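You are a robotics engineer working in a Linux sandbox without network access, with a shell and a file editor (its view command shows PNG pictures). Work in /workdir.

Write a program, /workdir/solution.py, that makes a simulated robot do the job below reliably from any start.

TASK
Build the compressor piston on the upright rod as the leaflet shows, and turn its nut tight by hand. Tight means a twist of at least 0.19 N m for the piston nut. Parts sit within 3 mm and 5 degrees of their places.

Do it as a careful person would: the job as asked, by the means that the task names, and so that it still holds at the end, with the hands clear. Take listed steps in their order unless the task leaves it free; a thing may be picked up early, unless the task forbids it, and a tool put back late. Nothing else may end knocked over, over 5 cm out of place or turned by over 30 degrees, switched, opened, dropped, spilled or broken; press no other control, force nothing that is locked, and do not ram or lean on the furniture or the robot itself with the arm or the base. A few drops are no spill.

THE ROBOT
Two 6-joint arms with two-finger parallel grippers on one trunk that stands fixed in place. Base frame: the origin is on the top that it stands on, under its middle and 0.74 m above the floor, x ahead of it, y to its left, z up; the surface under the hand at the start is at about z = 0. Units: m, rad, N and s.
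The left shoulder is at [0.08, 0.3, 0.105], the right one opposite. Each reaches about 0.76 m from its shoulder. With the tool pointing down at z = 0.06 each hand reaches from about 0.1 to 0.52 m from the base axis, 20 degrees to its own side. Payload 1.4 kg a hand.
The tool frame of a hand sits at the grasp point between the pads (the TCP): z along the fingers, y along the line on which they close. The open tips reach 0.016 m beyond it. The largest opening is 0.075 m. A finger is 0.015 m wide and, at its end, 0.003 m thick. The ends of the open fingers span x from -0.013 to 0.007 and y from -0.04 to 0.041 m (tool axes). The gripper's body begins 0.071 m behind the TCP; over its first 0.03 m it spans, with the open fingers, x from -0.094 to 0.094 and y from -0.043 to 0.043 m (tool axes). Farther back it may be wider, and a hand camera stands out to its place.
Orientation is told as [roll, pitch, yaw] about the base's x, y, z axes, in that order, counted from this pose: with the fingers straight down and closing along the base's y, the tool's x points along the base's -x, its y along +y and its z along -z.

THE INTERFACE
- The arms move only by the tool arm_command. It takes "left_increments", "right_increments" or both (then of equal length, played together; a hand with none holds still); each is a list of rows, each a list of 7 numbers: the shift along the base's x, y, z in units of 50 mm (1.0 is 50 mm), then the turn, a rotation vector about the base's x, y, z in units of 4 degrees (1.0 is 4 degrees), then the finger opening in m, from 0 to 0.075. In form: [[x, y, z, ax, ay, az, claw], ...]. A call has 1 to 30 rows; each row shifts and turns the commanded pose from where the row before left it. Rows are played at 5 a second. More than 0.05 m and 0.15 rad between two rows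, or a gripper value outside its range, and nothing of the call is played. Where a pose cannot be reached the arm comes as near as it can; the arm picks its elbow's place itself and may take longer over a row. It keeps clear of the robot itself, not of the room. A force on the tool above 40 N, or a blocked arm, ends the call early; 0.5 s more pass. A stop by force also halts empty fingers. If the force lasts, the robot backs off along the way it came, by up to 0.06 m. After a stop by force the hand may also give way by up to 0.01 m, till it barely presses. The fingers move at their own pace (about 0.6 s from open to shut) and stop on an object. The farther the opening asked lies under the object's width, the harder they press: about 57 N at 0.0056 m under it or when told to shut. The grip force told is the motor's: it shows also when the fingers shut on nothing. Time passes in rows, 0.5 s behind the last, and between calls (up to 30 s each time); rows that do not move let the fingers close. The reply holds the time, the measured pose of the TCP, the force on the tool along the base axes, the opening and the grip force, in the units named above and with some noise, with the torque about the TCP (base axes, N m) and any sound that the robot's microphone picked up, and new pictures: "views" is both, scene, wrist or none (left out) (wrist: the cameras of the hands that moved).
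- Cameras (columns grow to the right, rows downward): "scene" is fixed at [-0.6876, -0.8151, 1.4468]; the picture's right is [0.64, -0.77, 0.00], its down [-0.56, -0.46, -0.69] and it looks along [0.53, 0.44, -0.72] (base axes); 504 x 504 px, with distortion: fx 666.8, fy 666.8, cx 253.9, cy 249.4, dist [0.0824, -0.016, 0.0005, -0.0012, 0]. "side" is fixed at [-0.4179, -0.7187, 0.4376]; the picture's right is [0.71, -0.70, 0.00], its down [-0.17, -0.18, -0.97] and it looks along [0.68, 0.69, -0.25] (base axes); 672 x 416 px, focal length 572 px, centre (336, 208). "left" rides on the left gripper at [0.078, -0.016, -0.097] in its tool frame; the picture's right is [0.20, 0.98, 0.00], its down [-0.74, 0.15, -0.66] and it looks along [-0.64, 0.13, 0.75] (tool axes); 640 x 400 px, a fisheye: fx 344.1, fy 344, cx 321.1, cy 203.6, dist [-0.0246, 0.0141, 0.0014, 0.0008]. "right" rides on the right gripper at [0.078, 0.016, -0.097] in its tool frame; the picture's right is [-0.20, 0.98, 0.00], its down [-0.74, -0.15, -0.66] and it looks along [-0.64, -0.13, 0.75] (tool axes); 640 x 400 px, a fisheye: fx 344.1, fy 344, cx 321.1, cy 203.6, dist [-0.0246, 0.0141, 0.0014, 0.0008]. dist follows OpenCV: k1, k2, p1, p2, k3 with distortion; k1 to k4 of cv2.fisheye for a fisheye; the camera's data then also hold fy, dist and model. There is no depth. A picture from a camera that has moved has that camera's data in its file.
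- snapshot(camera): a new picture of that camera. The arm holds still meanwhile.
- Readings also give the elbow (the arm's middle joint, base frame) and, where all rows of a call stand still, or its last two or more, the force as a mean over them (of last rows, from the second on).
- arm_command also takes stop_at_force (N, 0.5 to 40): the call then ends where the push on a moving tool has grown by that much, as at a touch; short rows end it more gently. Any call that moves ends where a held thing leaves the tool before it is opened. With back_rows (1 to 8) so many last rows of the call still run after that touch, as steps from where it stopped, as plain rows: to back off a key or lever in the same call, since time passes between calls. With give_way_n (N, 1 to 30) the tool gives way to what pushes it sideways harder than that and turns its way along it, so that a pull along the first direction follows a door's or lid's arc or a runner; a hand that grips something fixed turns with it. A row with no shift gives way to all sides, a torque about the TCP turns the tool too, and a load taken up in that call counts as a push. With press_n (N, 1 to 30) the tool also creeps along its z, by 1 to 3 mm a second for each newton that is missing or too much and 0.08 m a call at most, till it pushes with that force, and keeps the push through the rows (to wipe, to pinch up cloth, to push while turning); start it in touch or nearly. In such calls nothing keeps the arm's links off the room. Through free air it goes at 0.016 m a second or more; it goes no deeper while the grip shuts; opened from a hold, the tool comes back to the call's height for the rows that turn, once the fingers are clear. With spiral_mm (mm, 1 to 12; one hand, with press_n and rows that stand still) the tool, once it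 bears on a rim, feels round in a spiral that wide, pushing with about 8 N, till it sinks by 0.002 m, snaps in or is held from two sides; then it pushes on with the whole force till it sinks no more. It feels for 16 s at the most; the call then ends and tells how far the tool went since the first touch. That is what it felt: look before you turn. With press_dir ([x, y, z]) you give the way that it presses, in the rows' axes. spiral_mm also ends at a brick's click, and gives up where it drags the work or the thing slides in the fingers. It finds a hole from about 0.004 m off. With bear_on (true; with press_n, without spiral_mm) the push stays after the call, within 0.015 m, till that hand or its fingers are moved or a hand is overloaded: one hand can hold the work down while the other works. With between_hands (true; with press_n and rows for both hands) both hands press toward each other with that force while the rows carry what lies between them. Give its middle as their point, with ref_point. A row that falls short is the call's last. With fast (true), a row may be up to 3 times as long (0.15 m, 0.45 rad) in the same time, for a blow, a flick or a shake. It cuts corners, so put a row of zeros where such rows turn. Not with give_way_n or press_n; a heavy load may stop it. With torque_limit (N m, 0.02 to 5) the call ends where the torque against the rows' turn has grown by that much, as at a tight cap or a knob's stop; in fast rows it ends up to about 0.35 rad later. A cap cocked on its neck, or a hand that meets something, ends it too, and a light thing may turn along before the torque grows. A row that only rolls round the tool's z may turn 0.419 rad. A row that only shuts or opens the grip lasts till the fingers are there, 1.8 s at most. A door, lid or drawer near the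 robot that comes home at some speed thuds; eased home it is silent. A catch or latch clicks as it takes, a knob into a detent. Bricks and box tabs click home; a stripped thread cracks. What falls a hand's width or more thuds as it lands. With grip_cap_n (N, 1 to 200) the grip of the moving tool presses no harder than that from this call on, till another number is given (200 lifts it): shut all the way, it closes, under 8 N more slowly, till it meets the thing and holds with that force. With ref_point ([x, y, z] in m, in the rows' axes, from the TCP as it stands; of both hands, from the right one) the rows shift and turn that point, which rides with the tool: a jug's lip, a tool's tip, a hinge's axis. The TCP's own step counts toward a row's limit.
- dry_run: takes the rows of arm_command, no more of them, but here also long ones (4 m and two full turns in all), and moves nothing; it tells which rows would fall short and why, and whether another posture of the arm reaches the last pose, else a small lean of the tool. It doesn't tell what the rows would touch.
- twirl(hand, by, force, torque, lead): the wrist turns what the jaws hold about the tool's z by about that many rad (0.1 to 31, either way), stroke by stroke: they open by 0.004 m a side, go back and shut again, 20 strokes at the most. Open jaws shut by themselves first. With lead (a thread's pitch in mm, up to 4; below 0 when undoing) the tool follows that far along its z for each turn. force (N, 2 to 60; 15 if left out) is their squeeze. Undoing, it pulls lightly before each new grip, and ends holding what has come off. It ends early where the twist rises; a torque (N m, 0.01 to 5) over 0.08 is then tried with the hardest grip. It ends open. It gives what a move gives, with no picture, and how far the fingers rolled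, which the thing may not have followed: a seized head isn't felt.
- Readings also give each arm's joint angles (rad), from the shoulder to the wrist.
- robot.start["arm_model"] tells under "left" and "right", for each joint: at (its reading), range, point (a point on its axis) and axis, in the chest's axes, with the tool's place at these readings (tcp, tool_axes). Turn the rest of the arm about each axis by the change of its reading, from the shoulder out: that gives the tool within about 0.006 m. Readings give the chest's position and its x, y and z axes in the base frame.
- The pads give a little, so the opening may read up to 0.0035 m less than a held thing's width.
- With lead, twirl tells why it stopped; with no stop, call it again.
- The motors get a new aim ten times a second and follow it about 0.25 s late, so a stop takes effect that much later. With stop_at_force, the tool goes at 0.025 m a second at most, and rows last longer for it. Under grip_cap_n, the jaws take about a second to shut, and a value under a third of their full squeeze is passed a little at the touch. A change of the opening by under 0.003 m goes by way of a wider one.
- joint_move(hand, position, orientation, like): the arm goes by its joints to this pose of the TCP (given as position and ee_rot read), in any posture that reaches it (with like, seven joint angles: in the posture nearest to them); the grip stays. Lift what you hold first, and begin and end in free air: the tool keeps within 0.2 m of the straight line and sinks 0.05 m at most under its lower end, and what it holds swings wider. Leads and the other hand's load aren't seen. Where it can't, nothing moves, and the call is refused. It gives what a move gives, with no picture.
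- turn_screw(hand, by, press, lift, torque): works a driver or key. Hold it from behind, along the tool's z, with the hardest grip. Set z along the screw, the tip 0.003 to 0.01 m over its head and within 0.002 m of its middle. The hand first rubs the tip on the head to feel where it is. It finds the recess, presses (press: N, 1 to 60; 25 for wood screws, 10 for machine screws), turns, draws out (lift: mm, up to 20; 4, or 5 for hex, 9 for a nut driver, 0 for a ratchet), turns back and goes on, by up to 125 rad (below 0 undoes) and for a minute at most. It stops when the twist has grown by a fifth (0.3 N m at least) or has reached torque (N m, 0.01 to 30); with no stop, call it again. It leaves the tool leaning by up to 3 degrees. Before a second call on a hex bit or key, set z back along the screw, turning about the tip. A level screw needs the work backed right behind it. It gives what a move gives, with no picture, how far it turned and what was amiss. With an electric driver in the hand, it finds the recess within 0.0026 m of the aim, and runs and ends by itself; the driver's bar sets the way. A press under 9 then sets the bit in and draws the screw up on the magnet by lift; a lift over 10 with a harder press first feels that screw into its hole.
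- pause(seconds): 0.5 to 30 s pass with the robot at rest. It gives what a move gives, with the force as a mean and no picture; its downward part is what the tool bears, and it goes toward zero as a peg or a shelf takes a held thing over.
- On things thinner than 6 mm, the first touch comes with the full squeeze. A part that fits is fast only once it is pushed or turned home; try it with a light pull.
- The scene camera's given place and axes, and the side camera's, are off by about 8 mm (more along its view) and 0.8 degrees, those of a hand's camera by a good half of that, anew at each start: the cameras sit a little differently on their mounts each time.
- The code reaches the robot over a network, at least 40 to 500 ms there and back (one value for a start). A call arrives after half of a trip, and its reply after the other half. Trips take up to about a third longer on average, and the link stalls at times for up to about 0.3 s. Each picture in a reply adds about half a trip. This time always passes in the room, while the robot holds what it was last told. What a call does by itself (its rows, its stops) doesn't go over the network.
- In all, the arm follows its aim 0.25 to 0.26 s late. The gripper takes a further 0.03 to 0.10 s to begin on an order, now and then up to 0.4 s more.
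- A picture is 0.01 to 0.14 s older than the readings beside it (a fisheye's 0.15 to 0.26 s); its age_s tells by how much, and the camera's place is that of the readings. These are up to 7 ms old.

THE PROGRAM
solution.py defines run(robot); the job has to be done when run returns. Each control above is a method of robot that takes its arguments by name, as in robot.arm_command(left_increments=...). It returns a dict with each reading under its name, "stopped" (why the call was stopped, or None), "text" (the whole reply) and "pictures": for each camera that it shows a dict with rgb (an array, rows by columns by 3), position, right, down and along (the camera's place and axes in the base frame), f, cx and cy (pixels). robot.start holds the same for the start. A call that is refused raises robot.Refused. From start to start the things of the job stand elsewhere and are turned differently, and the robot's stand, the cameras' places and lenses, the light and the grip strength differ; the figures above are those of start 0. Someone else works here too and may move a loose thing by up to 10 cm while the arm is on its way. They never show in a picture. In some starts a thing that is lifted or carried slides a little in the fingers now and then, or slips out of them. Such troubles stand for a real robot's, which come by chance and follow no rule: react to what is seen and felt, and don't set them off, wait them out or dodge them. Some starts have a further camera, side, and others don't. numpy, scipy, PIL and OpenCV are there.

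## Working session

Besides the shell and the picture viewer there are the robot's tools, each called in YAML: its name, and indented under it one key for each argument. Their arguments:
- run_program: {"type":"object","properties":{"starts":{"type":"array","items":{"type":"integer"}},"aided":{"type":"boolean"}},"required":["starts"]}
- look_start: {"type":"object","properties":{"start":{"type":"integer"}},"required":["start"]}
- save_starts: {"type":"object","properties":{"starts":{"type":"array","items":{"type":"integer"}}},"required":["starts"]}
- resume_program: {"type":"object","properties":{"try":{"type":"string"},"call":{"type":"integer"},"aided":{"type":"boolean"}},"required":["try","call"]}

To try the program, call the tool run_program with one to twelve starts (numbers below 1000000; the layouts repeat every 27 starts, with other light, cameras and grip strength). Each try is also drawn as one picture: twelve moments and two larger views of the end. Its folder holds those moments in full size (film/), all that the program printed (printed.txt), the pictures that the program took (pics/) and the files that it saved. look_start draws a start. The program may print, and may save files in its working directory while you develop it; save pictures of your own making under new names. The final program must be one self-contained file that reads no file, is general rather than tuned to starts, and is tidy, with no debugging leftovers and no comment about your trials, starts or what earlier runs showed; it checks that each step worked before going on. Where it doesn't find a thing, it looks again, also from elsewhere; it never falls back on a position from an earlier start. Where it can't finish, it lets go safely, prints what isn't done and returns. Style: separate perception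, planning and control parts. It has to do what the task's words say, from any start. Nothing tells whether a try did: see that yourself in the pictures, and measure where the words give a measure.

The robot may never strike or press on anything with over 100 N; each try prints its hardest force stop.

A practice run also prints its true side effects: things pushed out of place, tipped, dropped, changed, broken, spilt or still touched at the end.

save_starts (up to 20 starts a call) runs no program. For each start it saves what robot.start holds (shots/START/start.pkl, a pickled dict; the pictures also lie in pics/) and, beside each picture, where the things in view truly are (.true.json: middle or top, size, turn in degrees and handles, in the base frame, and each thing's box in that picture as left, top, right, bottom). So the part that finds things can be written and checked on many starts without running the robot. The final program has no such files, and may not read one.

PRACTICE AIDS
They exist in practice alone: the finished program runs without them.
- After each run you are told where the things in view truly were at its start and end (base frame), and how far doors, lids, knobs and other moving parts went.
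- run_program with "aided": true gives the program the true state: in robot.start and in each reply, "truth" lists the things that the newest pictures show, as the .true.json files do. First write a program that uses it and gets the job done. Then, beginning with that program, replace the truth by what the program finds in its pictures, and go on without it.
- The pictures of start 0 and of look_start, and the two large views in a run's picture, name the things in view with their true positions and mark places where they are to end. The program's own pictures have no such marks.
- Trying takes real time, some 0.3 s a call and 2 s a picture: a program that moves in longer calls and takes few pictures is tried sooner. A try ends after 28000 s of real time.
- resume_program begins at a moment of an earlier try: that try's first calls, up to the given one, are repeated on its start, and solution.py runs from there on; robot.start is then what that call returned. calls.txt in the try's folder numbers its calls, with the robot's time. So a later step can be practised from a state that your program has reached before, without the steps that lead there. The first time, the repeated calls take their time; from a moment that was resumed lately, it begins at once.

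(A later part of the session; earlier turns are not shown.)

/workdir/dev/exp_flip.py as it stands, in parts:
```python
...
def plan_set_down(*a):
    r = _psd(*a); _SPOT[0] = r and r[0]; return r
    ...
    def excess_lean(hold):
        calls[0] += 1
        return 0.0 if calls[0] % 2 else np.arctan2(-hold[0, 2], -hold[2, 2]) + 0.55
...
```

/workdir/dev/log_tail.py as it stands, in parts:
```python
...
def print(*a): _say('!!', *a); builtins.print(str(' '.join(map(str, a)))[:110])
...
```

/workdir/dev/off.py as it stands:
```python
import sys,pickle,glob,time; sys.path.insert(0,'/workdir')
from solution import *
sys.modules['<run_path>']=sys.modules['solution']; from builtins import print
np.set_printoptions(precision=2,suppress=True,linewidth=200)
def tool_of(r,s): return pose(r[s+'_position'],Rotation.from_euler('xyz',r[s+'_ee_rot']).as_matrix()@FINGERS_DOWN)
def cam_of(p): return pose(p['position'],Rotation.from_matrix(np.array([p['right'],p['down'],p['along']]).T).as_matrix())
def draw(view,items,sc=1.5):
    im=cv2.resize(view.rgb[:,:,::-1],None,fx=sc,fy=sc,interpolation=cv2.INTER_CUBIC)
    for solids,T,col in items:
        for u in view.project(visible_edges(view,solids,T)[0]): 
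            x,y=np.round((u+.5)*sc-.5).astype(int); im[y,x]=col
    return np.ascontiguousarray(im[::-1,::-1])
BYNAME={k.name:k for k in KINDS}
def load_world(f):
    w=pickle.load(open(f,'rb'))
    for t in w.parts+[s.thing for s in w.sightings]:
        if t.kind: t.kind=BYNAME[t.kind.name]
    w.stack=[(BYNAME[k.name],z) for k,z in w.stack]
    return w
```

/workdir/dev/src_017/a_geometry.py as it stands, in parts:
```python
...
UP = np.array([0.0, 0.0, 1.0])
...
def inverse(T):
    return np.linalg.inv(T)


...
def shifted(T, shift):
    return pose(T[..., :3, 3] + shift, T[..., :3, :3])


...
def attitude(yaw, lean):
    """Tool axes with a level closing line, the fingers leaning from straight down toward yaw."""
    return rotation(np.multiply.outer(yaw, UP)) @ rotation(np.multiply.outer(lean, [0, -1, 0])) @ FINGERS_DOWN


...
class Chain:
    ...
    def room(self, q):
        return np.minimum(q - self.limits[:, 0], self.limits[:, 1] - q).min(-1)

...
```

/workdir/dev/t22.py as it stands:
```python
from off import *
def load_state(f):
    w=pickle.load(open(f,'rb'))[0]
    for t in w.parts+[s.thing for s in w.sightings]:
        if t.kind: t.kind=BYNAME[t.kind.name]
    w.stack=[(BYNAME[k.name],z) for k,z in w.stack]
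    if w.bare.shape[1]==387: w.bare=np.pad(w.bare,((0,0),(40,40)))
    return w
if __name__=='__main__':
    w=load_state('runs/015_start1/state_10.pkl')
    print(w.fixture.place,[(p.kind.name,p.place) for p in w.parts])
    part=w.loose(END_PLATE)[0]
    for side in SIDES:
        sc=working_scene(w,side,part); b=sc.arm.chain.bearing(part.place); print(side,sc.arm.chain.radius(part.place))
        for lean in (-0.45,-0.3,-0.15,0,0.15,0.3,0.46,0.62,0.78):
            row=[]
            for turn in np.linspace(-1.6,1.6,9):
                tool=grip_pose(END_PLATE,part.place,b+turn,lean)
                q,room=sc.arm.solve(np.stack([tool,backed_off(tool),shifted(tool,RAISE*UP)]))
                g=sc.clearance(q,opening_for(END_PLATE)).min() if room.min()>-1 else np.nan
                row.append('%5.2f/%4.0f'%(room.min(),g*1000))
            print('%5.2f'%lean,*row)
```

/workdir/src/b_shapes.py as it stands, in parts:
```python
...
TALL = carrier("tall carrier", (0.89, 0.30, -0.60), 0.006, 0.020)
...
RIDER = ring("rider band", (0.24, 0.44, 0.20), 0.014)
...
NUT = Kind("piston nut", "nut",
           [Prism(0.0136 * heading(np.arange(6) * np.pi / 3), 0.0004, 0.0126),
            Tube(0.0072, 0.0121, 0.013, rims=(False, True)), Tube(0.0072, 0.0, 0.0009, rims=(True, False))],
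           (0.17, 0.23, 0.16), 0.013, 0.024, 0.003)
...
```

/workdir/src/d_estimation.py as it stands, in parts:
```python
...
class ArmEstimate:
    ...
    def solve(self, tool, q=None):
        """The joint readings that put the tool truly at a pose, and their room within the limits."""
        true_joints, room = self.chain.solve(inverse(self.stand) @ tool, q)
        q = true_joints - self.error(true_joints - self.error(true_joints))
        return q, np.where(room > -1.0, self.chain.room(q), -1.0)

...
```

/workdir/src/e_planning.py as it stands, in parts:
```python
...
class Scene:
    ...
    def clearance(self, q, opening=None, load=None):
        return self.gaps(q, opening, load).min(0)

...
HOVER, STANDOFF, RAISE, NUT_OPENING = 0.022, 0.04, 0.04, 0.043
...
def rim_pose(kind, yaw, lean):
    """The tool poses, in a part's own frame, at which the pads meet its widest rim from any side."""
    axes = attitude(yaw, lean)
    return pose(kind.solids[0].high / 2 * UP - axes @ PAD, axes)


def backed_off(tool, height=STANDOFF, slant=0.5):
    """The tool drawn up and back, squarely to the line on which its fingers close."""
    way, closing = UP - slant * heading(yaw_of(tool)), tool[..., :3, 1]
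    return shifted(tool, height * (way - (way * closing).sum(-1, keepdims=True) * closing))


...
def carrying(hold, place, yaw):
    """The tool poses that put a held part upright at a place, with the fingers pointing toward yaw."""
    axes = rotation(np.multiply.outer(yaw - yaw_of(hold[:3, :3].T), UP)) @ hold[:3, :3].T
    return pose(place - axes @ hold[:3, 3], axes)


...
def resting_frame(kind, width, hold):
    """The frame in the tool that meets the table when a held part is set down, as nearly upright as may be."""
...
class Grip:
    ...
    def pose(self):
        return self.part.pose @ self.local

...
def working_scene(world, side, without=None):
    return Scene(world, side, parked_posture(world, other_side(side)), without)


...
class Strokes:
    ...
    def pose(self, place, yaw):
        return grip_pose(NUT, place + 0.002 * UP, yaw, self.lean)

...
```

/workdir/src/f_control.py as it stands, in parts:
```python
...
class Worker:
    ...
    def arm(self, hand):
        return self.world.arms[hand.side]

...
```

```bash
cd /workdir; sed -n 1,135p runs/019_start6/dev.txt | cut -c1-170; for s in 9 13; do echo; echo ---- $s; grep -E "====|STRAY|PICK|!!|NEW|GONE|INSTALL|HAND_OVER" runs/019_start$s/dev.txt | cut -c1-200; grep -c LOOK_AT runs/019_start$s/dev.txt; done
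```

```text
SURVEY 
SEARCH 
SEARCH 
==== FLIP tall carrier
PICK tall carrier left at [186.8 -13.1   0. ] tilt 0 w 40 lean 0.84 yaw -1.19 score -1.1
  #9 t51 r F[ 0  1 -1] Tz-0.05 w75.1 lag[ 0  0 -3  2 10 10]  
  #10 t56 l F[0 0 0] Tz-0.05 w58.9 lag[1 0 1 4 1 3]  
  #11 t57 l F[ 0  1 -1] Tz0.03 w58.9 lag[1 0 1 4 1 3] pic 
   view found 6 fix shift [-2.1  2.9 -1.7]
  #12 t61 l F[0 0 1] Tz-0.02 w58.9 lag[0 1 2 5 0 2]  
  #13 t62 l F[-1 -1  0] Tz0.00 w58.9 lag[-1  1  2  5 -1  0]  
  #14 t63 l F[0 0 1] Tz-0.03 w58.9 lag[-1  1  2  5 -1  2] pic 
   view found 3 fix shift [ 0.2 -0.8 -0.3]
  #15 t67 l F[0 0 0] Tz0.08 w58.9 lag[-1  0  1  1 -2  0]  
  #16 t68 l F[ 0 -2  0] Tz-0.03 w58.9 lag[-1 -1  0  0 -2 -2]  
  #17 t70 l F[ 0 -1  0] Tz0.00 w38.9 lag[-1  0  0  0 -4 -2]  
  #18 t71 l F[ 0  0 -1] Tz0.01 w38.9 lag[-2  3 -5 19  3 -3]  
  #19 t72 l F[ 0  1 -1] Tz0.02 w38.9 lag[-2  3 -5 16  3 -3] pic 
   aloft l sup 0.79 seen 0.84 moved [-1.3  1.3 -0. ] [0.3 0.4]
   view found 2 fix shift [-0.7 -0.  -0.4]
HAND_OVER 
  #20 t81 l F[-1  1 -1] Tz0.04 w38.9 lag[-2  2 -5 22 13  7]  
  #21 t82 l F[-1  1 -1] Tz0.07 w38.9 lag[-2  2 -5 22 13  7] pic 
   aloft l sup 0.96 seen 0.84 moved [ 0.3 -0.2 -0.2] [-0.3  0.2]
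   view found 7 fix shift [ 0.1 -0.2 -2. ]
  #22 t90 r F[1 0 0] Tz0.00 w69.0 lag[ 3 -2  0 -7  5 -8]  
RECEIVE 
  #23 t91 r F[0 0 1] Tz-0.01 w69.0 lag[ 3 -2  3 -1 -5 -6] pic 
   aloft r sup 0.85 seen 1.00 moved [-1.8 -0.6  0.4] [ 0.3 -0.2]
  #24 t93 r F[0 0 0] Tz0.00 w69.0 lag[-2 -1  1  3 -4 -2]  
  #25 t94 r F[-1  0  0] Tz-0.01 w69.0 lag[-2  0  0  2 -3 -1]  
  #26 t94 r F[0 0 0] Tz-0.01 w69.0 lag[-2  0  0  2 -3 -1] pic 
   aloft r sup 0.88 seen 1.00 moved [ 1.2 -1.8 -0.5] [-0.1  0.1]
  #27 t96 r F[-2 -1  0] Tz0.00 w69.0 lag[-2 -1  1 -1 -2  4]  
  #28 t97 r F[-1  1 -1] Tz0.02 w69.0 lag[-2  0  0 -2  0  3] pic 
   aloft r sup 0.86 seen 1.00 moved [-0.7  0.3 -0.4] [ 0.3 -0.2]
  #29 t98 r F[0 0 0] Tz-0.01 w69.0 lag[-1 -2  1  0  2  2]  
  #30 t99 r F[ 1 -1  0] Tz0.00 w69.0 lag[-2 -1  1  0  4  2]  
  #31 t100 r F[0 0 0] Tz-0.01 w48.9 lag[-2 -1  1  0  0  4]  
  #32 t102 l F[-1 -1  0] Tz0.01 w74.7 lag[-1  2 -3 13  2  5]  
  #33 t103 l F[1 0 0] Tz0.02 w74.7 lag[-1  1 -4  7  7  1]  
  #34 t108 l F[0 0 1] Tz-0.01 w74.7 lag[ 2  2  1 -2 -2 -2]  
  #35 t108 r F[0 0 0] Tz0.02 w48.9 lag[-2 -1  0 -2  0  5] pic 
   aloft r sup 0.82 seen 0.84 moved [-1.6  1.3 -0.7] [ 0.8 -0.4]
   view found 1 fix shift [ 1.3 -0.7 -0.5]
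SET_DOWN 
  #36 t115 r F[1 1 0] Tz-0.01 w48.9 lag[-1  2 -2  3  5  1]  
  #37 t116 r F[-1  0  0] Tz-0.02 w48.9 lag[-1  2 -2  3  5 -1] pic 
   aloft r sup 0.90 seen 0.85 moved [ 3.7 -1.1 -2.4] [-2.3  0.1]
   view found 1  shift [-0.   0.5 -1.2]
  #38 t118 r F[-2  0  1] Tz-0.04 w48.9 lag[0 2 0 2 5 1]  
  #39 t119 r F[0 0 0] Tz-0.03 w48.9 lag[-1  1  0  1  9 -2]  
  #40 t120 r F[0 0 3] Tz-0.04 w48.9 lag[ 2  1  3 -1 -6 -2]  
LET_GO 
  #41 t121 r F[0 0 0] Tz-0.02 w68.7 lag[ 1  0  1 -2 -6  3]  
  #42 t123 r F[1 1 0] Tz0.01 w68.7 lag[-1  0 -3 -1  5  2]  
  #43 t124 r F[-1  0  0] Tz-0.03 w68.7 lag[-1  0 -4 -1  5  2] pic 
   view found 3  shift [-0.2 -0.3 -0.5]
  #44 t128 r F[ 0  1 -2] Tz-0.01 w75.2 lag[ 2  1 -3  2  3  9]  
SEARCH 
LOOK_AT [ 460. -450.    0.]
  #45 t131 r F[-3  1 -1] Tz-0.03 w75.2 lag[ 0 -1  0 -5 -3 -5]  
  #46 t132 r F[-1  1  0] Tz-0.01 w75.2 lag[ 0 -1  1 -3 -4 -5] pic 
   view found 0  shift [ 0.  0. -0.]
LOOK_AT [ 460. -350.    0.]
  #47 t135 r F[2 0 0] Tz0.01 w75.2 lag[ 1  1 -2  3  1  7]  
  #48 t136 r F[ 0 -1  1] Tz0.01 w75.2 lag[ 1  2 -2  4  2  8] pic 
   view found 1  shift [-0.6 -0.9 -1.3]
   aloft r sup 0.85 seen 1.00 moved [ 0.  -0.  -0.1] [ 0. -0.]
STRAY tall carrier [ 415.4 -371.2   11.2] rel [  85.8 -365.4   21.2] tilt 179 None
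LOOK_AT [ 415.4 -371.2   11.2]
  #49 t142 r F[2 0 1] Tz-0.02 w75.2 lag[ 1  1 -1 -1  6 -4]  
  #50 t143 r F[1 0 0] Tz-0.04 w75.2 lag[ 1  1 -2 -1  6 -4] pic 
   aloft r sup 0.88 seen 1.00 moved [-0.3 -0.8 -0.3] [1.2 0.6]
   view found 3  shift [ 0.2  0.3 -0.2]
INSTALL tall carrier after call 50
SEARCH 
PICK tall carrier right at [ 415.3 -371.4   20.6] tilt 179 w 50 lean -3.10 yaw -0.37 score 17.8
  #51 t148 r F[-2  0 -1] Tz0.03 w62.9 lag[ 0  3  0  3 -4  6]  
  #52 t149 r F[-1  0  0] Tz0.03 w62.9 lag[ 0  2  0  4 -4  4] pic 
   aloft r sup 0.86 seen 1.00 moved [-0.2 -0.3  0.3] [-0.1 -0. ]
   view found 2  shift [ 0.1  0.3 -0.1]
  #53 t152 r F[0 0 0] Tz-0.02 w62.9 lag[-1  3  2  9 -3  2]  
  #54 t152 r F[0 0 1] Tz0.00 w62.9 lag[  1   1   4   1 -10   1]  
  #55 t153 r F[2 0 0] Tz0.01 w62.9 lag[  1   1   4   1 -10   1] pic 
   aloft r sup 0.88 seen 1.00 moved [-0.  -0.3  0. ] [ 0.2 -0.2]
   view found 2  shift [-0.2  0.3  0.2]
  #56 t156 r F[0 0 1] Tz-0.01 w62.9 lag[ 1  1  4  1 -6  2]  
  #57 t157 r F[1 0 1] Tz0.01 w49.1 lag[ 1  1  3  2 -6  2]  
  #58 t158 r F[-1  0 -1] Tz0.02 w49.1 lag[ 0  1 -5  5  7  2]  
  #59 t159 r F[-1  0 -1] Tz0.01 w49.1 lag[ 0  1 -5  4  5  2] pic 
   aloft r sup 0.93 seen 0.80 moved [ 0.6 -0.5 -1. ] [ 0.8 -0.3]
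   view found 1  shift [-0.3 -0.3 -0.4]
HAND_OVER 
  #60 t170 r F[0 0 0] Tz-0.04 w49.1 lag[  2   0  -8 -21  19  -3]  
  #61 t171 r F[ 0  0 -1] Tz0.01 w49.1 lag[  1   1  -8 -19  18   2] pic 
   aloft r sup 0.76 seen 0.81 moved [-0.  -0.5 -0.2] [-0.2  0.3]
   view found 0  shift [ 0.  0. -0.]
  #62 t177 l F[1 1 1] Tz-0.03 w58.6 lag[-2  1  1  8 -2  3]  
RECEIVE 
  #63 t178 l F[-1 -1  0] Tz-0.05 w58.6 lag[-2  2  1  8 -2  3] pic 
   aloft l sup 0.77 seen 1.00 moved [-0.5 -1.6 -0.1] [-0.2  0.5]
  #64 t180 l F[1 0 0] Tz-0.04 w58.6 lag[ 0  1  0  2 -1 -5]  
  #65 t180 l F[0 0 1] Tz-0.02 w58.6 lag[ 0  2  0  2 -1 -5] pic 
   aloft l sup 0.85 seen 1.00 moved [-0.8  2.9 -0.7] [ 3.  -2.4]
  #66 t182 l F[0 0 0] Tz-0.03 w58.6 lag[-3  2  1 -4  2  1]  
  #67 t183 l F[0 1 0] Tz-0.03 w58.6 lag[-2  2  1 -4  2  1] pic 
   aloft l sup 0.83 seen 1.00 moved [-0.1  1.  -0. ] [ 0.1 -0.1]
  #68 t184 l F[0 1 0] Tz-0.02 w58.6 lag[-2  2  2  1 -4 -2]  
  #69 t185 l F[0 1 0] Tz0.00 w38.6 lag[-1  2  0 -3 -6 -3]  
  #70 t186 r F[0 1 0] Tz0.05 w74.9 lag[  1   0  -7 -16  16   0]  
  #71 t188 r F[0 0 0] Tz0.00 w74.9 lag[1 0 1 3 0 0]  
  #72 t194 r F[1 0 0] Tz-0.01 w74.9 lag[-1  1 -1 -4 -1  6]  
  #73 t195 l F[-1  0  0] Tz-0.05 w38.6 lag[-1  2  0 -3 -6 -3] pic 
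   aloft l sup 0.94 seen 0.83 moved [ 0.7 -0.2 -0.5] [-0.7  0.6]
   view found 5 fix shift [ 0.2 -1.2  1.7]
!! tall carrier: it has to be taken in another way
EMPTY_HANDS 
SET_DOWN 
  #74 t199 l F[1 0 1] Tz-0.03 w38.6 lag[-1  2  0 -1 -6 -3]  
  #75 t204 l F[-1  0 -1] Tz-0.02 w38.6 lag[-2 -1 -2 -3 11 -4]  
  #76 t205 l F[ 0  0 -1] Tz0.02 w38.6 lag[-2  0 -2 -3 11 -2] pic 
   aloft l sup 0.91 seen 0.83 moved [ 0.6 -0.3 -0.4] [0.2 0.8]
   view found 2  shift [-1.4 -0.7 -0.8]
  #77 t208 l F[0 0 0] Tz0.00 w38.6 lag[-4  0  0 -3 10 -4]  
  #78 t209 l F[0 0 0] Tz-0.02 w38.6 lag[-4  1 -2 -1 13 -5]  
  #79 t210 l F[0 1 3] Tz0.00 w38.6 lag[-2  2  3  0  7 -1]  
LET_GO 
  #80 t211 l F[0 0 0] Tz0.02 w58.2 lag[-3  1  2  0  7 -5]  
  #81 t212 l F[ 0  1 -1] Tz0.00 w58.2 lag[-2  0 -2  0  8 -6]  
  #82 t213 l F[-1  0  0] Tz0.01 w58.2 lag[-2  0 -3 -2  8 -7] pic 
   view found 4 fix shift [0.3 0.9 0.1]
SEARCH 
SEARCH 
PICK tall carrier left at [420.7 265.4   0. ] tilt 0 w 40 lean 0.84 yaw -0.10 score -1.1

---- 9
==== FLIP tall carrier
PICK tall carrier right at [ 335.6 -354.3    0. ] tilt 0 w 40 lean 0.84 yaw 0.01 score -1.2
HAND_OVER 
STRAY tall carrier [413.7 371.3  11.3] rel [ 80.3 371.1  21.3] tilt 178 TRUE [418. 371.   0.] tilt 180
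INSTALL tall carrier after call 47
PICK tall carrier left at [413.8 371.1  20.4] tilt 179 w 50 lean -3.10 yaw 0.20 score 17.8
HAND_OVER 
!! tall carrier: it has to be taken in another way
PICK tall carrier right at [ 415.7 -373.3    0. ] tilt 0 w 40 lean 0.84 yaw -0.20 score -1.1
INSTALL rider band after call 110
PICK rider band left at [ 203.9 -275.3    0. ] tilt 0 w 52 lean 0.78 yaw -1.33 score -1.4
==== FLIP short carrier
PICK short carrier left at [ 334.4 -260.9    0. ] tilt 0 w 40 lean 0.78 yaw -1.12 score -0.6
HAND_OVER 
   view found 2  shift [ 0.8  0.1 -1. ] NEW end plate [ 417.5 -227.7]
INSTALL short carrier after call 276
PICK short carrier left at [477.6  73.3   0. ] tilt 0 w 40 lean 0.78 yaw -0.50 score -0.6
==== SIDE piston nut
PICK piston nut right at [234.  -79.1   0. ] tilt 0 w 24 lean 0.78 yaw 0.45 score -0.7
!! EXP there is no free spot for it
==== RECOVER piston nut
==== SIDE tall carrier
PICK tall carrier right at [242.5 132.2   0. ] tilt 0 w 40 lean 0.78 yaw 1.17 score -0.6
!! EXP there is no free spot for it
==== RECOVER tall carrier
136

---- 13
==== FLIP tall carrier
PICK tall carrier right at [352.2  69.4   0. ] tilt 0 w 40 lean 0.84 yaw 0.90 score -1.1
HAND_OVER 
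STRAY tall carrier [415.2 228.4  11.2] rel [ 80.5 285.6  21.2] tilt 179 None
INSTALL tall carrier after call 48
PICK tall carrier left at [415.5 228.8  21. ] tilt 179 w 50 lean -3.10 yaw -0.20 score 17.8
HAND_OVER 
!! tall carrier: it has to be taken in another way
PICK tall carrier right at [184.6 -54.8   0. ] tilt 0 w 40 lean 0.84 yaw 1.10 score -1.1
INSTALL rider band after call 110
PICK rider band right at [ 437.2 -160.4    0. ] tilt 0 w 52 lean 0.78 yaw 0.35 score -1.4
==== FLIP short carrier
PICK short carrier left at [ 211.7 -173.9    0. ] tilt 0 w 40 lean 0.78 yaw -1.26 score -0.6
HAND_OVER 
STRAY short carrier [197.4 -28.2   8.6] rel [-137.2   29.6   15.2] tilt 179 TRUE [198.  -24.    0.4] tilt 180
INSTALL short carrier after call 183
PICK short carrier left at [197.1 -28.9  14.2] tilt 178 w 50 lean -3.10 yaw -1.15 score 17.8
HAND_OVER 
==== SIDE piston nut
PICK piston nut right at [ 518.9 -202.7    0. ] tilt 0 w 24 lean 0.78 yaw -0.35 score -0.7
!! EXP there is no free spot for it
==== RECOVER piston nut
==== SIDE tall carrier
PICK tall carrier left at [423.5 -21.9   0. ] tilt 0 w 40 lean 0.78 yaw -1.12 score -1.2
!! EXP there is no free spot for it
==== RECOVER tall carrier
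5
```

View /workdir/runs/019_start6/film.png

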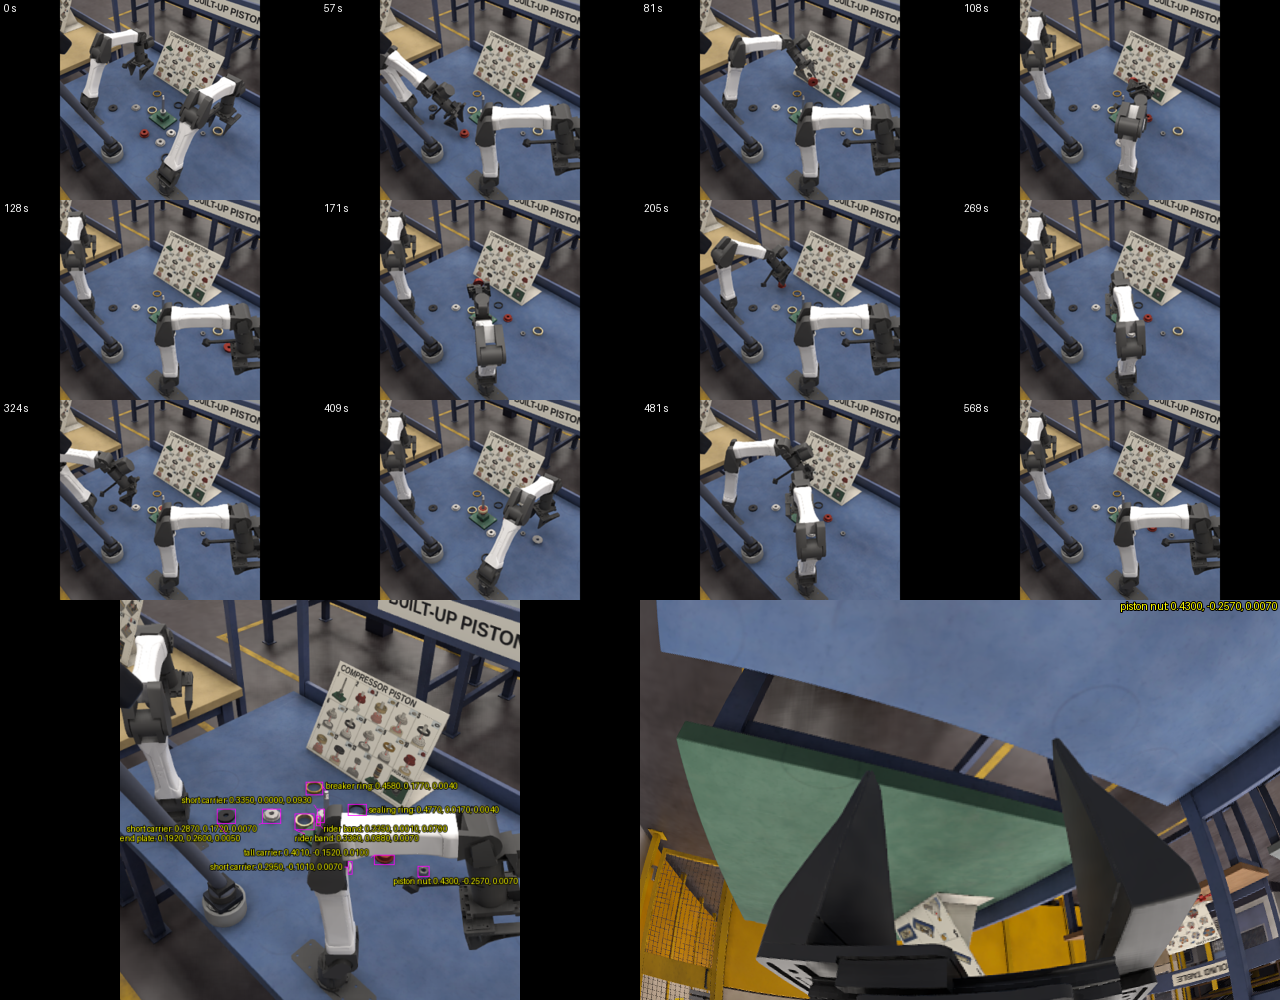

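```bash
cd /workdir; export OMP_NUM_THREADS=1; cat > dev/t33.py <<'E'
from t22 import *
w=load_state('runs/017_start6/state_2.pkl')
for kind,width in ((NUT,0.028),(TALL,0.05),(RIDER,0.052)):
  for lam in (-1.3,-0.9,0.3,1.2,1.5):
    hold=inverse(rim_pose(kind,0.0,lam)); rest=resting_frame(kind,width,hold); sc=working_scene(w,'right')
    tool=carrying(rest,np.array([0.35,-0.3,0]),0.0)
    print(kind.name,lam,'excess %.2f'%excess_lean(hold),'tool',tool[:3,3],tool[:3,2],'part up',(tool@hold)[:3,2],plan_set_down(sc,kind,width,hold))
sc=working_scene(w,'right'); w.parts=[]; sc=working_scene(w,'right')
for lean in (-0.55,-0.5,-0.45,-0.4,-0.3):
    row=[]
    for r in (0.18,0.21,0.24,0.27,0.3,0.36,0.42):
        tool=pose([0.06+r,-0.3,0.02],attitude(0.0,lean)); q,room=sc.arm.solve(np.stack([tool,backed_off(tool),shifted(tool,RAISE*UP)]))
        row.append('%5.2f/%3.0f'%(room.min(),sc.clearance(q,0.05).min()*1000))
    print(lean,*row)
E
python dev/t33.py
```

```text
piston nut -1.3 excess -0.80 tool [ 0.35 -0.3   0.02] [-0.48  0.   -0.88] part up [-0.72  0.    0.7 ] None
piston nut -0.9 excess -0.40 tool [ 0.35 -0.3   0.02] [-0.48  0.   -0.88] part up [-0.39  0.    0.92] None
piston nut 0.3 excess 0.00 tool [ 0.35 -0.3   0.02] [ 0.3   0.   -0.96] part up [0. 0. 1.] (array([ 0.42, -0.3 ,  0.  ]), np.float64(-0.0))
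piston nut 1.2 excess 0.36 tool [ 0.34 -0.3   0.02] [ 0.74  0.   -0.67] part up [0.35 0.   0.94] (array([ 0.42, -0.3 ,  0.  ]), np.float64(-0.0))
piston nut 1.5 excess 0.66 tool [ 0.34 -0.3   0.02] [ 0.74  0.   -0.67] part up [0.61 0.   0.79] (array([ 0.42, -0.3 ,  0.  ]), np.float64(-0.0))
tall carrier -1.3 excess -0.80 tool [ 0.36 -0.3   0.03] [-0.48  0.   -0.88] part up [-0.72  0.    0.7 ] None
tall carrier -0.9 excess -0.40 tool [ 0.36 -0.3   0.02] [-0.48  0.   -0.88] part up [-0.39  0.    0.92] None
tall carrier 0.3 excess 0.00 tool [ 0.35 -0.3   0.02] [ 0.3   0.   -0.96] part up [0. 0. 1.] (array([ 0.42, -0.3 ,  0.  ]), np.float64(-0.0))
tall carrier 1.2 excess 0.36 tool [ 0.34 -0.3   0.02] [ 0.74  0.   -0.67] part up [0.35 0.   0.94] (array([ 0.42, -0.3 ,  0.  ]), np.float64(-0.0))
tall carrier 1.5 excess 0.66 tool [ 0.34 -0.3   0.02] [ 0.74  0.   -0.67] part up [0.61 0.   0.79] (array([ 0.42, -0.3 ,  0.  ]), np.float64(-0.0))
rider band -1.3 excess -0.80 tool [ 0.35 -0.3   0.03] [-0.48  0.   -0.88] part up [-0.72  0.    0.7 ] None
rider band -0.9 excess -0.40 tool [ 0.35 -0.3   0.03] [-0.48  0.   -0.88] part up [-0.39  0.    0.92] None
rider band 0.3 excess 0.00 tool [ 0.35 -0.3   0.02] [ 0.3   0.   -0.96] part up [0. 0. 1.] (array([ 0.42, -0.3 ,  0.  ]), np.float64(-0.0))
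rider band 1.2 excess 0.36 tool [ 0.34 -0.3   0.02] [ 0.74  0.   -0.67] part up [0.35 0.   0.94] (array([ 0.42, -0.3 ,  0.  ]), np.float64(-0.0))
rider band 1.5 excess 0.66 tool [ 0.34 -0.3   0.03] [ 0.74  0.   -0.67] part up [0.61 0.   0.79] (array([ 0.42, -0.3 ,  0.  ]), np.float64(-0.0))
-0.55  0.11/ 26  0.06/ 36 -0.00/ 36 -0.08/ 36 -0.18/ 36 -1.00/ 36 -1.00/ 24
-0.5  0.14/ 26  0.10/ 40  0.04/ 41 -0.03/ 41 -0.12/ 41 -1.00/ 41 -1.00/ 30
-0.45  0.18/ 24  0.14/ 41  0.09/ 46  0.02/ 46 -0.06/ 46 -0.39/ 46 -1.00/ 36
-0.4  0.21/ 23  0.18/ 42  0.13/ 51  0.07/ 51 -0.01/ 51 -0.28/ 51 -1.00/ 42
-0.3  0.28/ 20  0.26/ 40  0.22/ 58  0.17/ 62  0.11/ 62 -0.10/ 62 -1.00/ 56
```

```bash
cd /workdir; wc -l src/*.py dev/*.py | tail -60; ls runs | tail -30
```

```text
    60 dev/ba1.py
    38 dev/base.py
     4 dev/build.py
    35 dev/cam.py
    98 dev/e_planning_old.py
     7 dev/ed.py
    30 dev/errm.py
    50 dev/exp1.py
    27 dev/exp2.py
    24 dev/exp3.py
    49 dev/exp_drop.py
    47 dev/exp_flip.py
    30 dev/exp_nut.py
    25 dev/fing.py
    25 dev/fing2.py
    55 dev/fing3.py
    44 dev/kin.py
   106 dev/log_tail.py
    21 dev/mont.py
    19 dev/off.py
    73 dev/shapes.py
    19 dev/show.py
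     7 dev/st.py
    26 dev/sv.py
    13 dev/t1.py
     9 dev/t10.py
    22 dev/t11.py
     9 dev/t12.py
     9 dev/t13.py
    28 dev/t14.py
     8 dev/t15.py
    15 dev/t16.py
    17 dev/t17.py
    13 dev/t18.py
    13 dev/t19.py
    13 dev/t20.py
    20 dev/t21.py
    22 dev/t22.py
    22 dev/t23.py
    10 dev/t24.py
     4 dev/t25.py
     8 dev/t26.py
    12 dev/t27.py
    35 dev/t28.py
    12 dev/t29.py
    22 dev/t3.py
    21 dev/t30.py
    11 dev/t31.py
    13 dev/t32.py
    14 dev/t33.py
    10 dev/t4.py
    27 dev/t5.py
    19 dev/t6.py
    22 dev/t7.py
    33 dev/t8.py
     9 dev/t9.py
    14 dev/tile.py
     6 dev/tr.py
    11 dev/zoom.py
  3812 total
015_start1
015_start11
015_start3
015_start4
015_start5
015_start8
016_start0
016_start1
016_start2
016_start3
016_start4
016_start5
016_start6
016_start7
017_start1
017_start10
017_start12
017_start13
017_start14
017_start15
017_start16
017_start17
017_start6
017_start7
017_start8
017_start9
018_start8
019_start13
019_start6
019_start9
```

```bash
cd /workdir; cat src/a_geometry.py src/b_shapes.py
```

```text
"""Builds the compressor piston on its upright rod and turns the nut tight by hand.

The file has five parts: geometry, perception (what a picture shows), estimation (where things
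and hands truly are), planning (grips and paths) and control (moves and the job itself).
Lengths are in m, angles in rad, poses are 4 x 4 matrices in the base frame.
"""
from dataclasses import dataclass, replace

import cv2
import numpy as np
from scipy.sparse.csgraph import dijkstra
from scipy.spatial.transform import Rotation

# =============================================================================================
# Geometry
# =============================================================================================

UP = np.array([0.0, 0.0, 1.0])
FINGERS_DOWN = np.diag([-1.0, 1.0, -1.0])
SIDES = {"left": 1.0, "right": -1.0}


def rotation(vector):
    """Rotation matrices of rotation vectors, for any leading shape."""
    vector = np.asarray(vector, float)
    return Rotation.from_rotvec(vector.reshape(-1, 3)).as_matrix().reshape(vector.shape + (3,))


def rotation_vector(matrix):
    return Rotation.from_matrix(matrix.reshape(-1, 3, 3)).as_rotvec().reshape(matrix.shape[:-1])


def pose(position=(0.0, 0.0, 0.0), axes=np.eye(3)):
    position, axes = np.asarray(position, float), np.asarray(axes, float)
    out = np.zeros(np.broadcast_shapes(position.shape[:-1], axes.shape[:-2]) + (4, 4))
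    out[..., :3, :3], out[..., :3, 3], out[..., 3, 3] = axes, position, 1.0
    return out


def inverse(T):
    return np.linalg.inv(T)


def apply(T, points):
    """Points (n x 3) of a frame, told in the frame in which its pose is given."""
    return np.asarray(points, float) @ np.swapaxes(T[..., :3, :3], -1, -2) + T[..., None, :3, 3]


def nudged(T, step):
    """The pose shifted by step[:3] and turned about its own origin by step[3:]."""
    step = np.asarray(step, float)
    return pose(T[..., :3, 3] + step[..., :3], rotation(step[..., 3:]) @ T[..., :3, :3])


def shifted(T, shift):
    return pose(T[..., :3, 3] + shift, T[..., :3, :3])


def difference(T, start):
    """The step that nudges start into T."""
    turn = T[..., :3, :3] @ np.swapaxes(start[..., :3, :3], -1, -2)
    return np.concatenate([T[..., :3, 3] - start[..., :3, 3], rotation_vector(turn)], -1)


def heading(yaw):
    return np.stack([np.cos(yaw), np.sin(yaw), 0.0 * yaw], -1)


def attitude(yaw, lean):
    """Tool axes with a level closing line, the fingers leaning from straight down toward yaw."""
    return rotation(np.multiply.outer(yaw, UP)) @ rotation(np.multiply.outer(lean, [0, -1, 0])) @ FINGERS_DOWN


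def yaw_of(tool):
    return np.arctan2(-tool[..., 0, 1], tool[..., 1, 1])


def spin_of(T):
    return np.arctan2(T[1, 0], T[0, 0])


def wrapped(angle, period=2 * np.pi):
    return (angle + period / 2) % period - period / 2


def tilt_of(T):
    return np.arccos(np.clip(T[..., 2, 2], -1.0, 1.0))


def tipped(tilt, toward):
    """Axes whose z leans from the vertical by an angle toward a heading."""
    return rotation(np.asarray(tilt)[..., None] * heading(toward + np.pi / 2))


class Chain:
    """Kinematics of one arm. All methods take stacks of postures or poses."""

    def __init__(self, model, chest):
        self.used = [i for i, axis in enumerate(model["axis"]) if np.any(axis)]
        self.home = np.array(model["at"])[self.used]
        self.limits = np.array(model["range"])[self.used]
        self.points = apply(chest, np.array(model["point"])[self.used])
        axes = np.array(model["axis"])[self.used] @ chest[:3, :3].T
        self.axes = axes / np.linalg.norm(axes, axis=1, keepdims=True)
        self.tool = chest @ pose(model["tcp"], Rotation.from_matrix(np.transpose(model["tool_axes"])).as_matrix())
        self.base = self.points[0] * [1, 1, 0]

    def forward(self, q):
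        """The tool's pose, and a point on each joint's axis with that axis."""
        turns = rotation((q - self.home)[..., None] * self.axes)
        links = pose(self.points - np.einsum("...ij,...j->...i", turns, self.points), turns)
        T, points, axes = np.eye(4), [], []
        for i in range(6):
            T = T @ links[..., i, :, :]
            points.append(T[..., :3, :3] @ self.points[i] + T[..., :3, 3])
            axes.append(T[..., :3, :3] @ self.axes[i])
        return T @ self.tool, np.stack(points, -2), np.stack(axes, -2)

    @staticmethod
    def jacobian(points, axes, at):
        return np.swapaxes(np.concatenate([np.cross(axes, at[..., None, :] - points), axes], -1), -1, -2)

    def solve(self, T, q=None):
        """Joint angles for poses, and how far these stay inside their limits (negative: no way)."""
        if q is None:
            q = np.tile(self.home, T.shape[:-2] + (1,))
            q[..., 0] += self.axes[0, 2] * self.bearing(T[..., :3, 3] - 0.08 * T[..., :3, 2])
        q = np.broadcast_to(q, T.shape[:-2] + (6,)).copy()
        for _ in range(30):
            now, points, axes = self.forward(q)
            error = difference(T, now)
            missed = np.abs(error).max(-1) > 2e-5
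            if not missed.any():
                break
            J = self.jacobian(points, axes, now[..., :3, 3])
            Jt = np.swapaxes(J, -1, -2)
            step = np.linalg.solve(Jt @ J + 2e-5 * np.eye(6), Jt @ error[..., None])[..., 0]
            q += step / np.maximum(1.0, np.abs(step).max(-1, keepdims=True) / 0.35)
        return q, np.where(missed, -1.0, self.room(q))

    def room(self, q):
        return np.minimum(q - self.limits[:, 0], self.limits[:, 1] - q).min(-1)

    def bearing(self, point):
        return np.arctan2(point[..., 1] - self.base[1], point[..., 0] - self.base[0])

    def radius(self, point):
        return np.hypot(point[..., 0] - self.base[0], point[..., 1] - self.base[1])


# ---- Shapes of the things, each in its own frame: z up its axis, the origin on its underside ----

SKIN = 0.0004


def sight_span(points, sight, low, high):
    """The stretch (as fractions) of each line of sight that lies between two heights."""
    rise = np.where(np.abs(sight[:, 2]) < 1e-9, 1e-9, sight[:, 2])
    a, b = (low + SKIN - points[:, 2]) / rise, (high - SKIN - points[:, 2]) / rise
    return np.maximum(np.minimum(a, b), 0.0), np.minimum(np.maximum(a, b), 1.0)


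def circle(radius, height, count):
    around = heading(np.arange(count) * 2 * np.pi / count)
    return radius * around + height * UP, np.cross(UP, around)


def segment(a, b, spacing):
    length = np.linalg.norm(b - a)
    count = max(1, int(round(length / spacing)))
    return a + np.outer((np.arange(count) + 0.5) / count, b - a), np.tile((b - a) / length, (count, 1))


@dataclass
class Tube:
    """An upright cylinder with an optional bore. Rims and mouths tell at which end its wall and its bore show an edge."""
    radius: float
    low: float
    high: float
    bore: float = 0.0
    rims: tuple = (True, True)
    mouths: tuple = (True, True)
    bevel: float = 0.0003
    at: tuple = (0.0, 0.0, 0.0)

    def hides(self, points, eye):
        sight, flat = eye - points, (points - self.at)[:, :2]
        first, last = sight_span(points, sight, self.low, self.high)
        nearest = -(flat * sight[:, :2]).sum(1) / ((sight[:, :2] ** 2).sum(1) + 1e-12)
        spans = np.stack([first, last, np.clip(nearest, first, last)])
        off_axis = np.linalg.norm(flat + spans[..., None] * sight[:, :2], axis=-1)
        return (last > first) & (off_axis[2] < self.radius - SKIN) & (off_axis[:2].max(0) > self.bore + SKIN)

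    def edges(self, eye, spacing):
        found = []
        for height, rim, mouth in zip((self.low + self.bevel, self.high - self.bevel), self.rims, self.mouths):
            radii = [self.radius - self.bevel] * rim + [self.bore + self.bevel] * (mouth and self.bore > 0)
            found += [circle(radius, height, max(10, int(2 * np.pi * radius / spacing))) for radius in radii]
        dx, dy, _ = eye - self.at
        if np.hypot(dx, dy) > self.radius and self.high - self.low > 0.002:
            for sign in (1, -1):
                foot = self.radius * heading(np.arctan2(dy, dx) + sign * np.arccos(self.radius / np.hypot(dx, dy)))
                found.append(segment(foot + self.low * UP, foot + self.high * UP, spacing))
        return [(points + self.at, along) for points, along in found]


@dataclass
class Prism:
    """An upright convex prism, its corners counter-clockwise."""
    corners: np.ndarray
    low: float
    high: float

    def hides(self, points, eye):
        sight = eye - points
        first, last = sight_span(points, sight, self.low, self.high)
        for a, b in zip(self.corners, np.roll(self.corners, -1, 0)):
            out = np.cross(b - a, UP) / np.linalg.norm(b - a)
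            rate = sight @ out
            cut = -((points - a) @ out + SKIN) / np.where(np.abs(rate) < 1e-12, 1e-12, rate)
            first, last = np.where(rate < 0, np.maximum(first, cut), first), np.where(rate < 0, last, np.minimum(last, cut))
        return last > first

    def edges(self, eye, spacing):
        low, high = self.corners + self.low * UP, self.corners + self.high * UP
        pairs = [*zip(low, np.roll(low, 1, 0)), *zip(high, np.roll(high, 1, 0)), *zip(low, high)]
        return [segment(a, b, spacing) for a, b in pairs]


def rectangle(half_x, half_y):
    return np.array([[1, 1, 0], [-1, 1, 0], [-1, -1, 0], [1, -1, 0]]) * [half_x, half_y, 0]


def hidden_by(solids, points, eye):
    return np.any([solid.hides(points, eye) for solid in solids], 0)


def lifted(solids, height):
    return [replace(solid, low=solid.low + height, high=solid.high + height) for solid in solids]


@dataclass(eq=False)
class Kind:
    """A sort of part. Its colour is told against the table's, as log(red / green, green / blue, green)."""
    name: str
    form: str
    solids: list
    colour: tuple
    height: float
    grip_width: float
    grip_height: float

    @property
    def radius(self):
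        return 0.014 if self.form == "nut" else self.solids[0].radius

    @property
    def is_carrier(self):
        return self.grip_width < self.radius * 1.7 and self.form == "disc"

    @property
    def rims(self):
        """Points on the circles that bound the part."""
        tubes = self.solids if self.is_carrier else [Tube(self.radius, 0.0, self.height)]
        return np.vstack([circle(tube.radius, height, 12)[0] for tube in tubes for height in (tube.low, tube.high)])

    def middle(self, T):
        return T[..., :3, 3] + self.height / 2 * T[..., :3, 2]

    @property
    def flip(self):
        return pose(self.height * UP, np.diag([1.0, -1.0, -1.0]))

    def way_up(self, T, up=UP):
        """The same pose; for a part with two like faces, told with the upper one as its top."""
        return T if self.is_carrier or T[:3, 2] @ up >= 0.0 else T @ self.flip


def carrier(name, colour, flange, height):
    solids = [Tube(0.025, 0.0, flange, 0.020, mouths=(False, True)), Tube(0.020, 0.0, height, 0.0071, rims=(False, True))]
    return Kind(name, "disc", solids, colour, height, 0.040, max(flange + 0.0015, height - 0.010))


def ring(name, colour, height):
    return Kind(name, "ring", [Tube(0.026, 0.0, height, 0.0203)], colour, height, 0.052, max(0.0012, height - 0.010))


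TALL = carrier("tall carrier", (0.89, 0.30, -0.60), 0.006, 0.020)
SHORT = carrier("short carrier", (0.17, 0.25, 0.42), 0.005, 0.0133)
RIDER = ring("rider band", (0.24, 0.44, 0.20), 0.014)
SEAL = ring("sealing ring", (0.14, 0.20, -0.45), 0.008)
BREAKER = ring("breaker ring", (0.33, 0.76, 0.18), 0.008)
END_PLATE = Kind("end plate", "disc", [Tube(0.025, 0.0, 0.009, 0.0071)], (0.18, 0.23, -0.30), 0.009, 0.050, 0.0012)
NUT = Kind("piston nut", "nut",
           [Prism(0.0136 * heading(np.arange(6) * np.pi / 3), 0.0004, 0.0126),
            Tube(0.0072, 0.0121, 0.013, rims=(False, True)), Tube(0.0072, 0.0, 0.0009, rims=(True, False))],
           (0.17, 0.23, 0.16), 0.013, 0.024, 0.003)
LEAFLET_ORDER = [TALL, RIDER, SHORT, SEAL, SHORT, SEAL, SHORT, BREAKER, TALL, RIDER, END_PLATE, NUT]
KINDS = [TALL, SHORT, RIDER, SEAL, BREAKER, END_PLATE, NUT]

PLATE, BLOCK = (0.050, 0.060, 0.012), (0.023, 0.025, 0.039)
COLLAR_TOP, SHOULDER, THREAD_TOP, ROD_TOP, PITCH = 0.066, 0.1525, 0.1655, 0.1725, 0.00175
ROD = [Tube(0.00675, COLLAR_TOP, SHOULDER, rims=(False, False)), Tube(0.0053, SHOULDER, ROD_TOP, rims=(False, False))]
FIXTURE = [Prism(rectangle(*PLATE[:2]), 0.0, PLATE[2]), Prism(rectangle(*BLOCK[:2]), PLATE[2], BLOCK[2]),
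           Tube(0.0106, BLOCK[2], 0.060, rims=(True, False)), Tube(0.0156, 0.060, COLLAR_TOP), *ROD,
           *[Tube(0.005, 0.012, 0.0125, rims=(False, True), bevel=0.0, at=at) for at in rectangle(0.040, 0.050)]]

# The outline of each finger as the left hand's camera sees it, in the tool frame with y counted
# from the finger's pad. The right hand is the mirror image.
FINGER_OUTLINES = {
    1: 1e-3 * np.array([[5.2, 24.3, -66.4], [4.8, 24.7, -56.3], [6.3, 23.0, -48.6], [6.4, 7.3, -12.2],
                        [6.1, 2.3, 15.7], [4.8, -0.1, 15.3], [-7.9, 0.3, 14.8], [-48.0, 0.3, -42.0]]),
    -1: 1e-3 * np.array([[-43.9, -0.7, -35.4], [-8.3, 0.2, 14.8], [4.8, -0.1, 15.2], [5.2, -2.5, 16.2],
                         [5.2, -7.4, -11.9], [5.2, -24.7, -54.3], [5.5, -24.5, -62.5], [-19.8, -23.3, -63.4]])}
TIP, FAR_TIP = np.array([0.0053, 0.0, 0.0157]), np.array([-0.008, 0.0, 0.0157])
PAD, OPEN = np.array([-0.0015, 0.0, 0.0095]), 0.075


def finger_outlines(side, opening):
    return [(points + [0, sign * opening / 2, 0]) * [1, SIDES[side], 1] for sign, points in FINGER_OUTLINES.items()]
```

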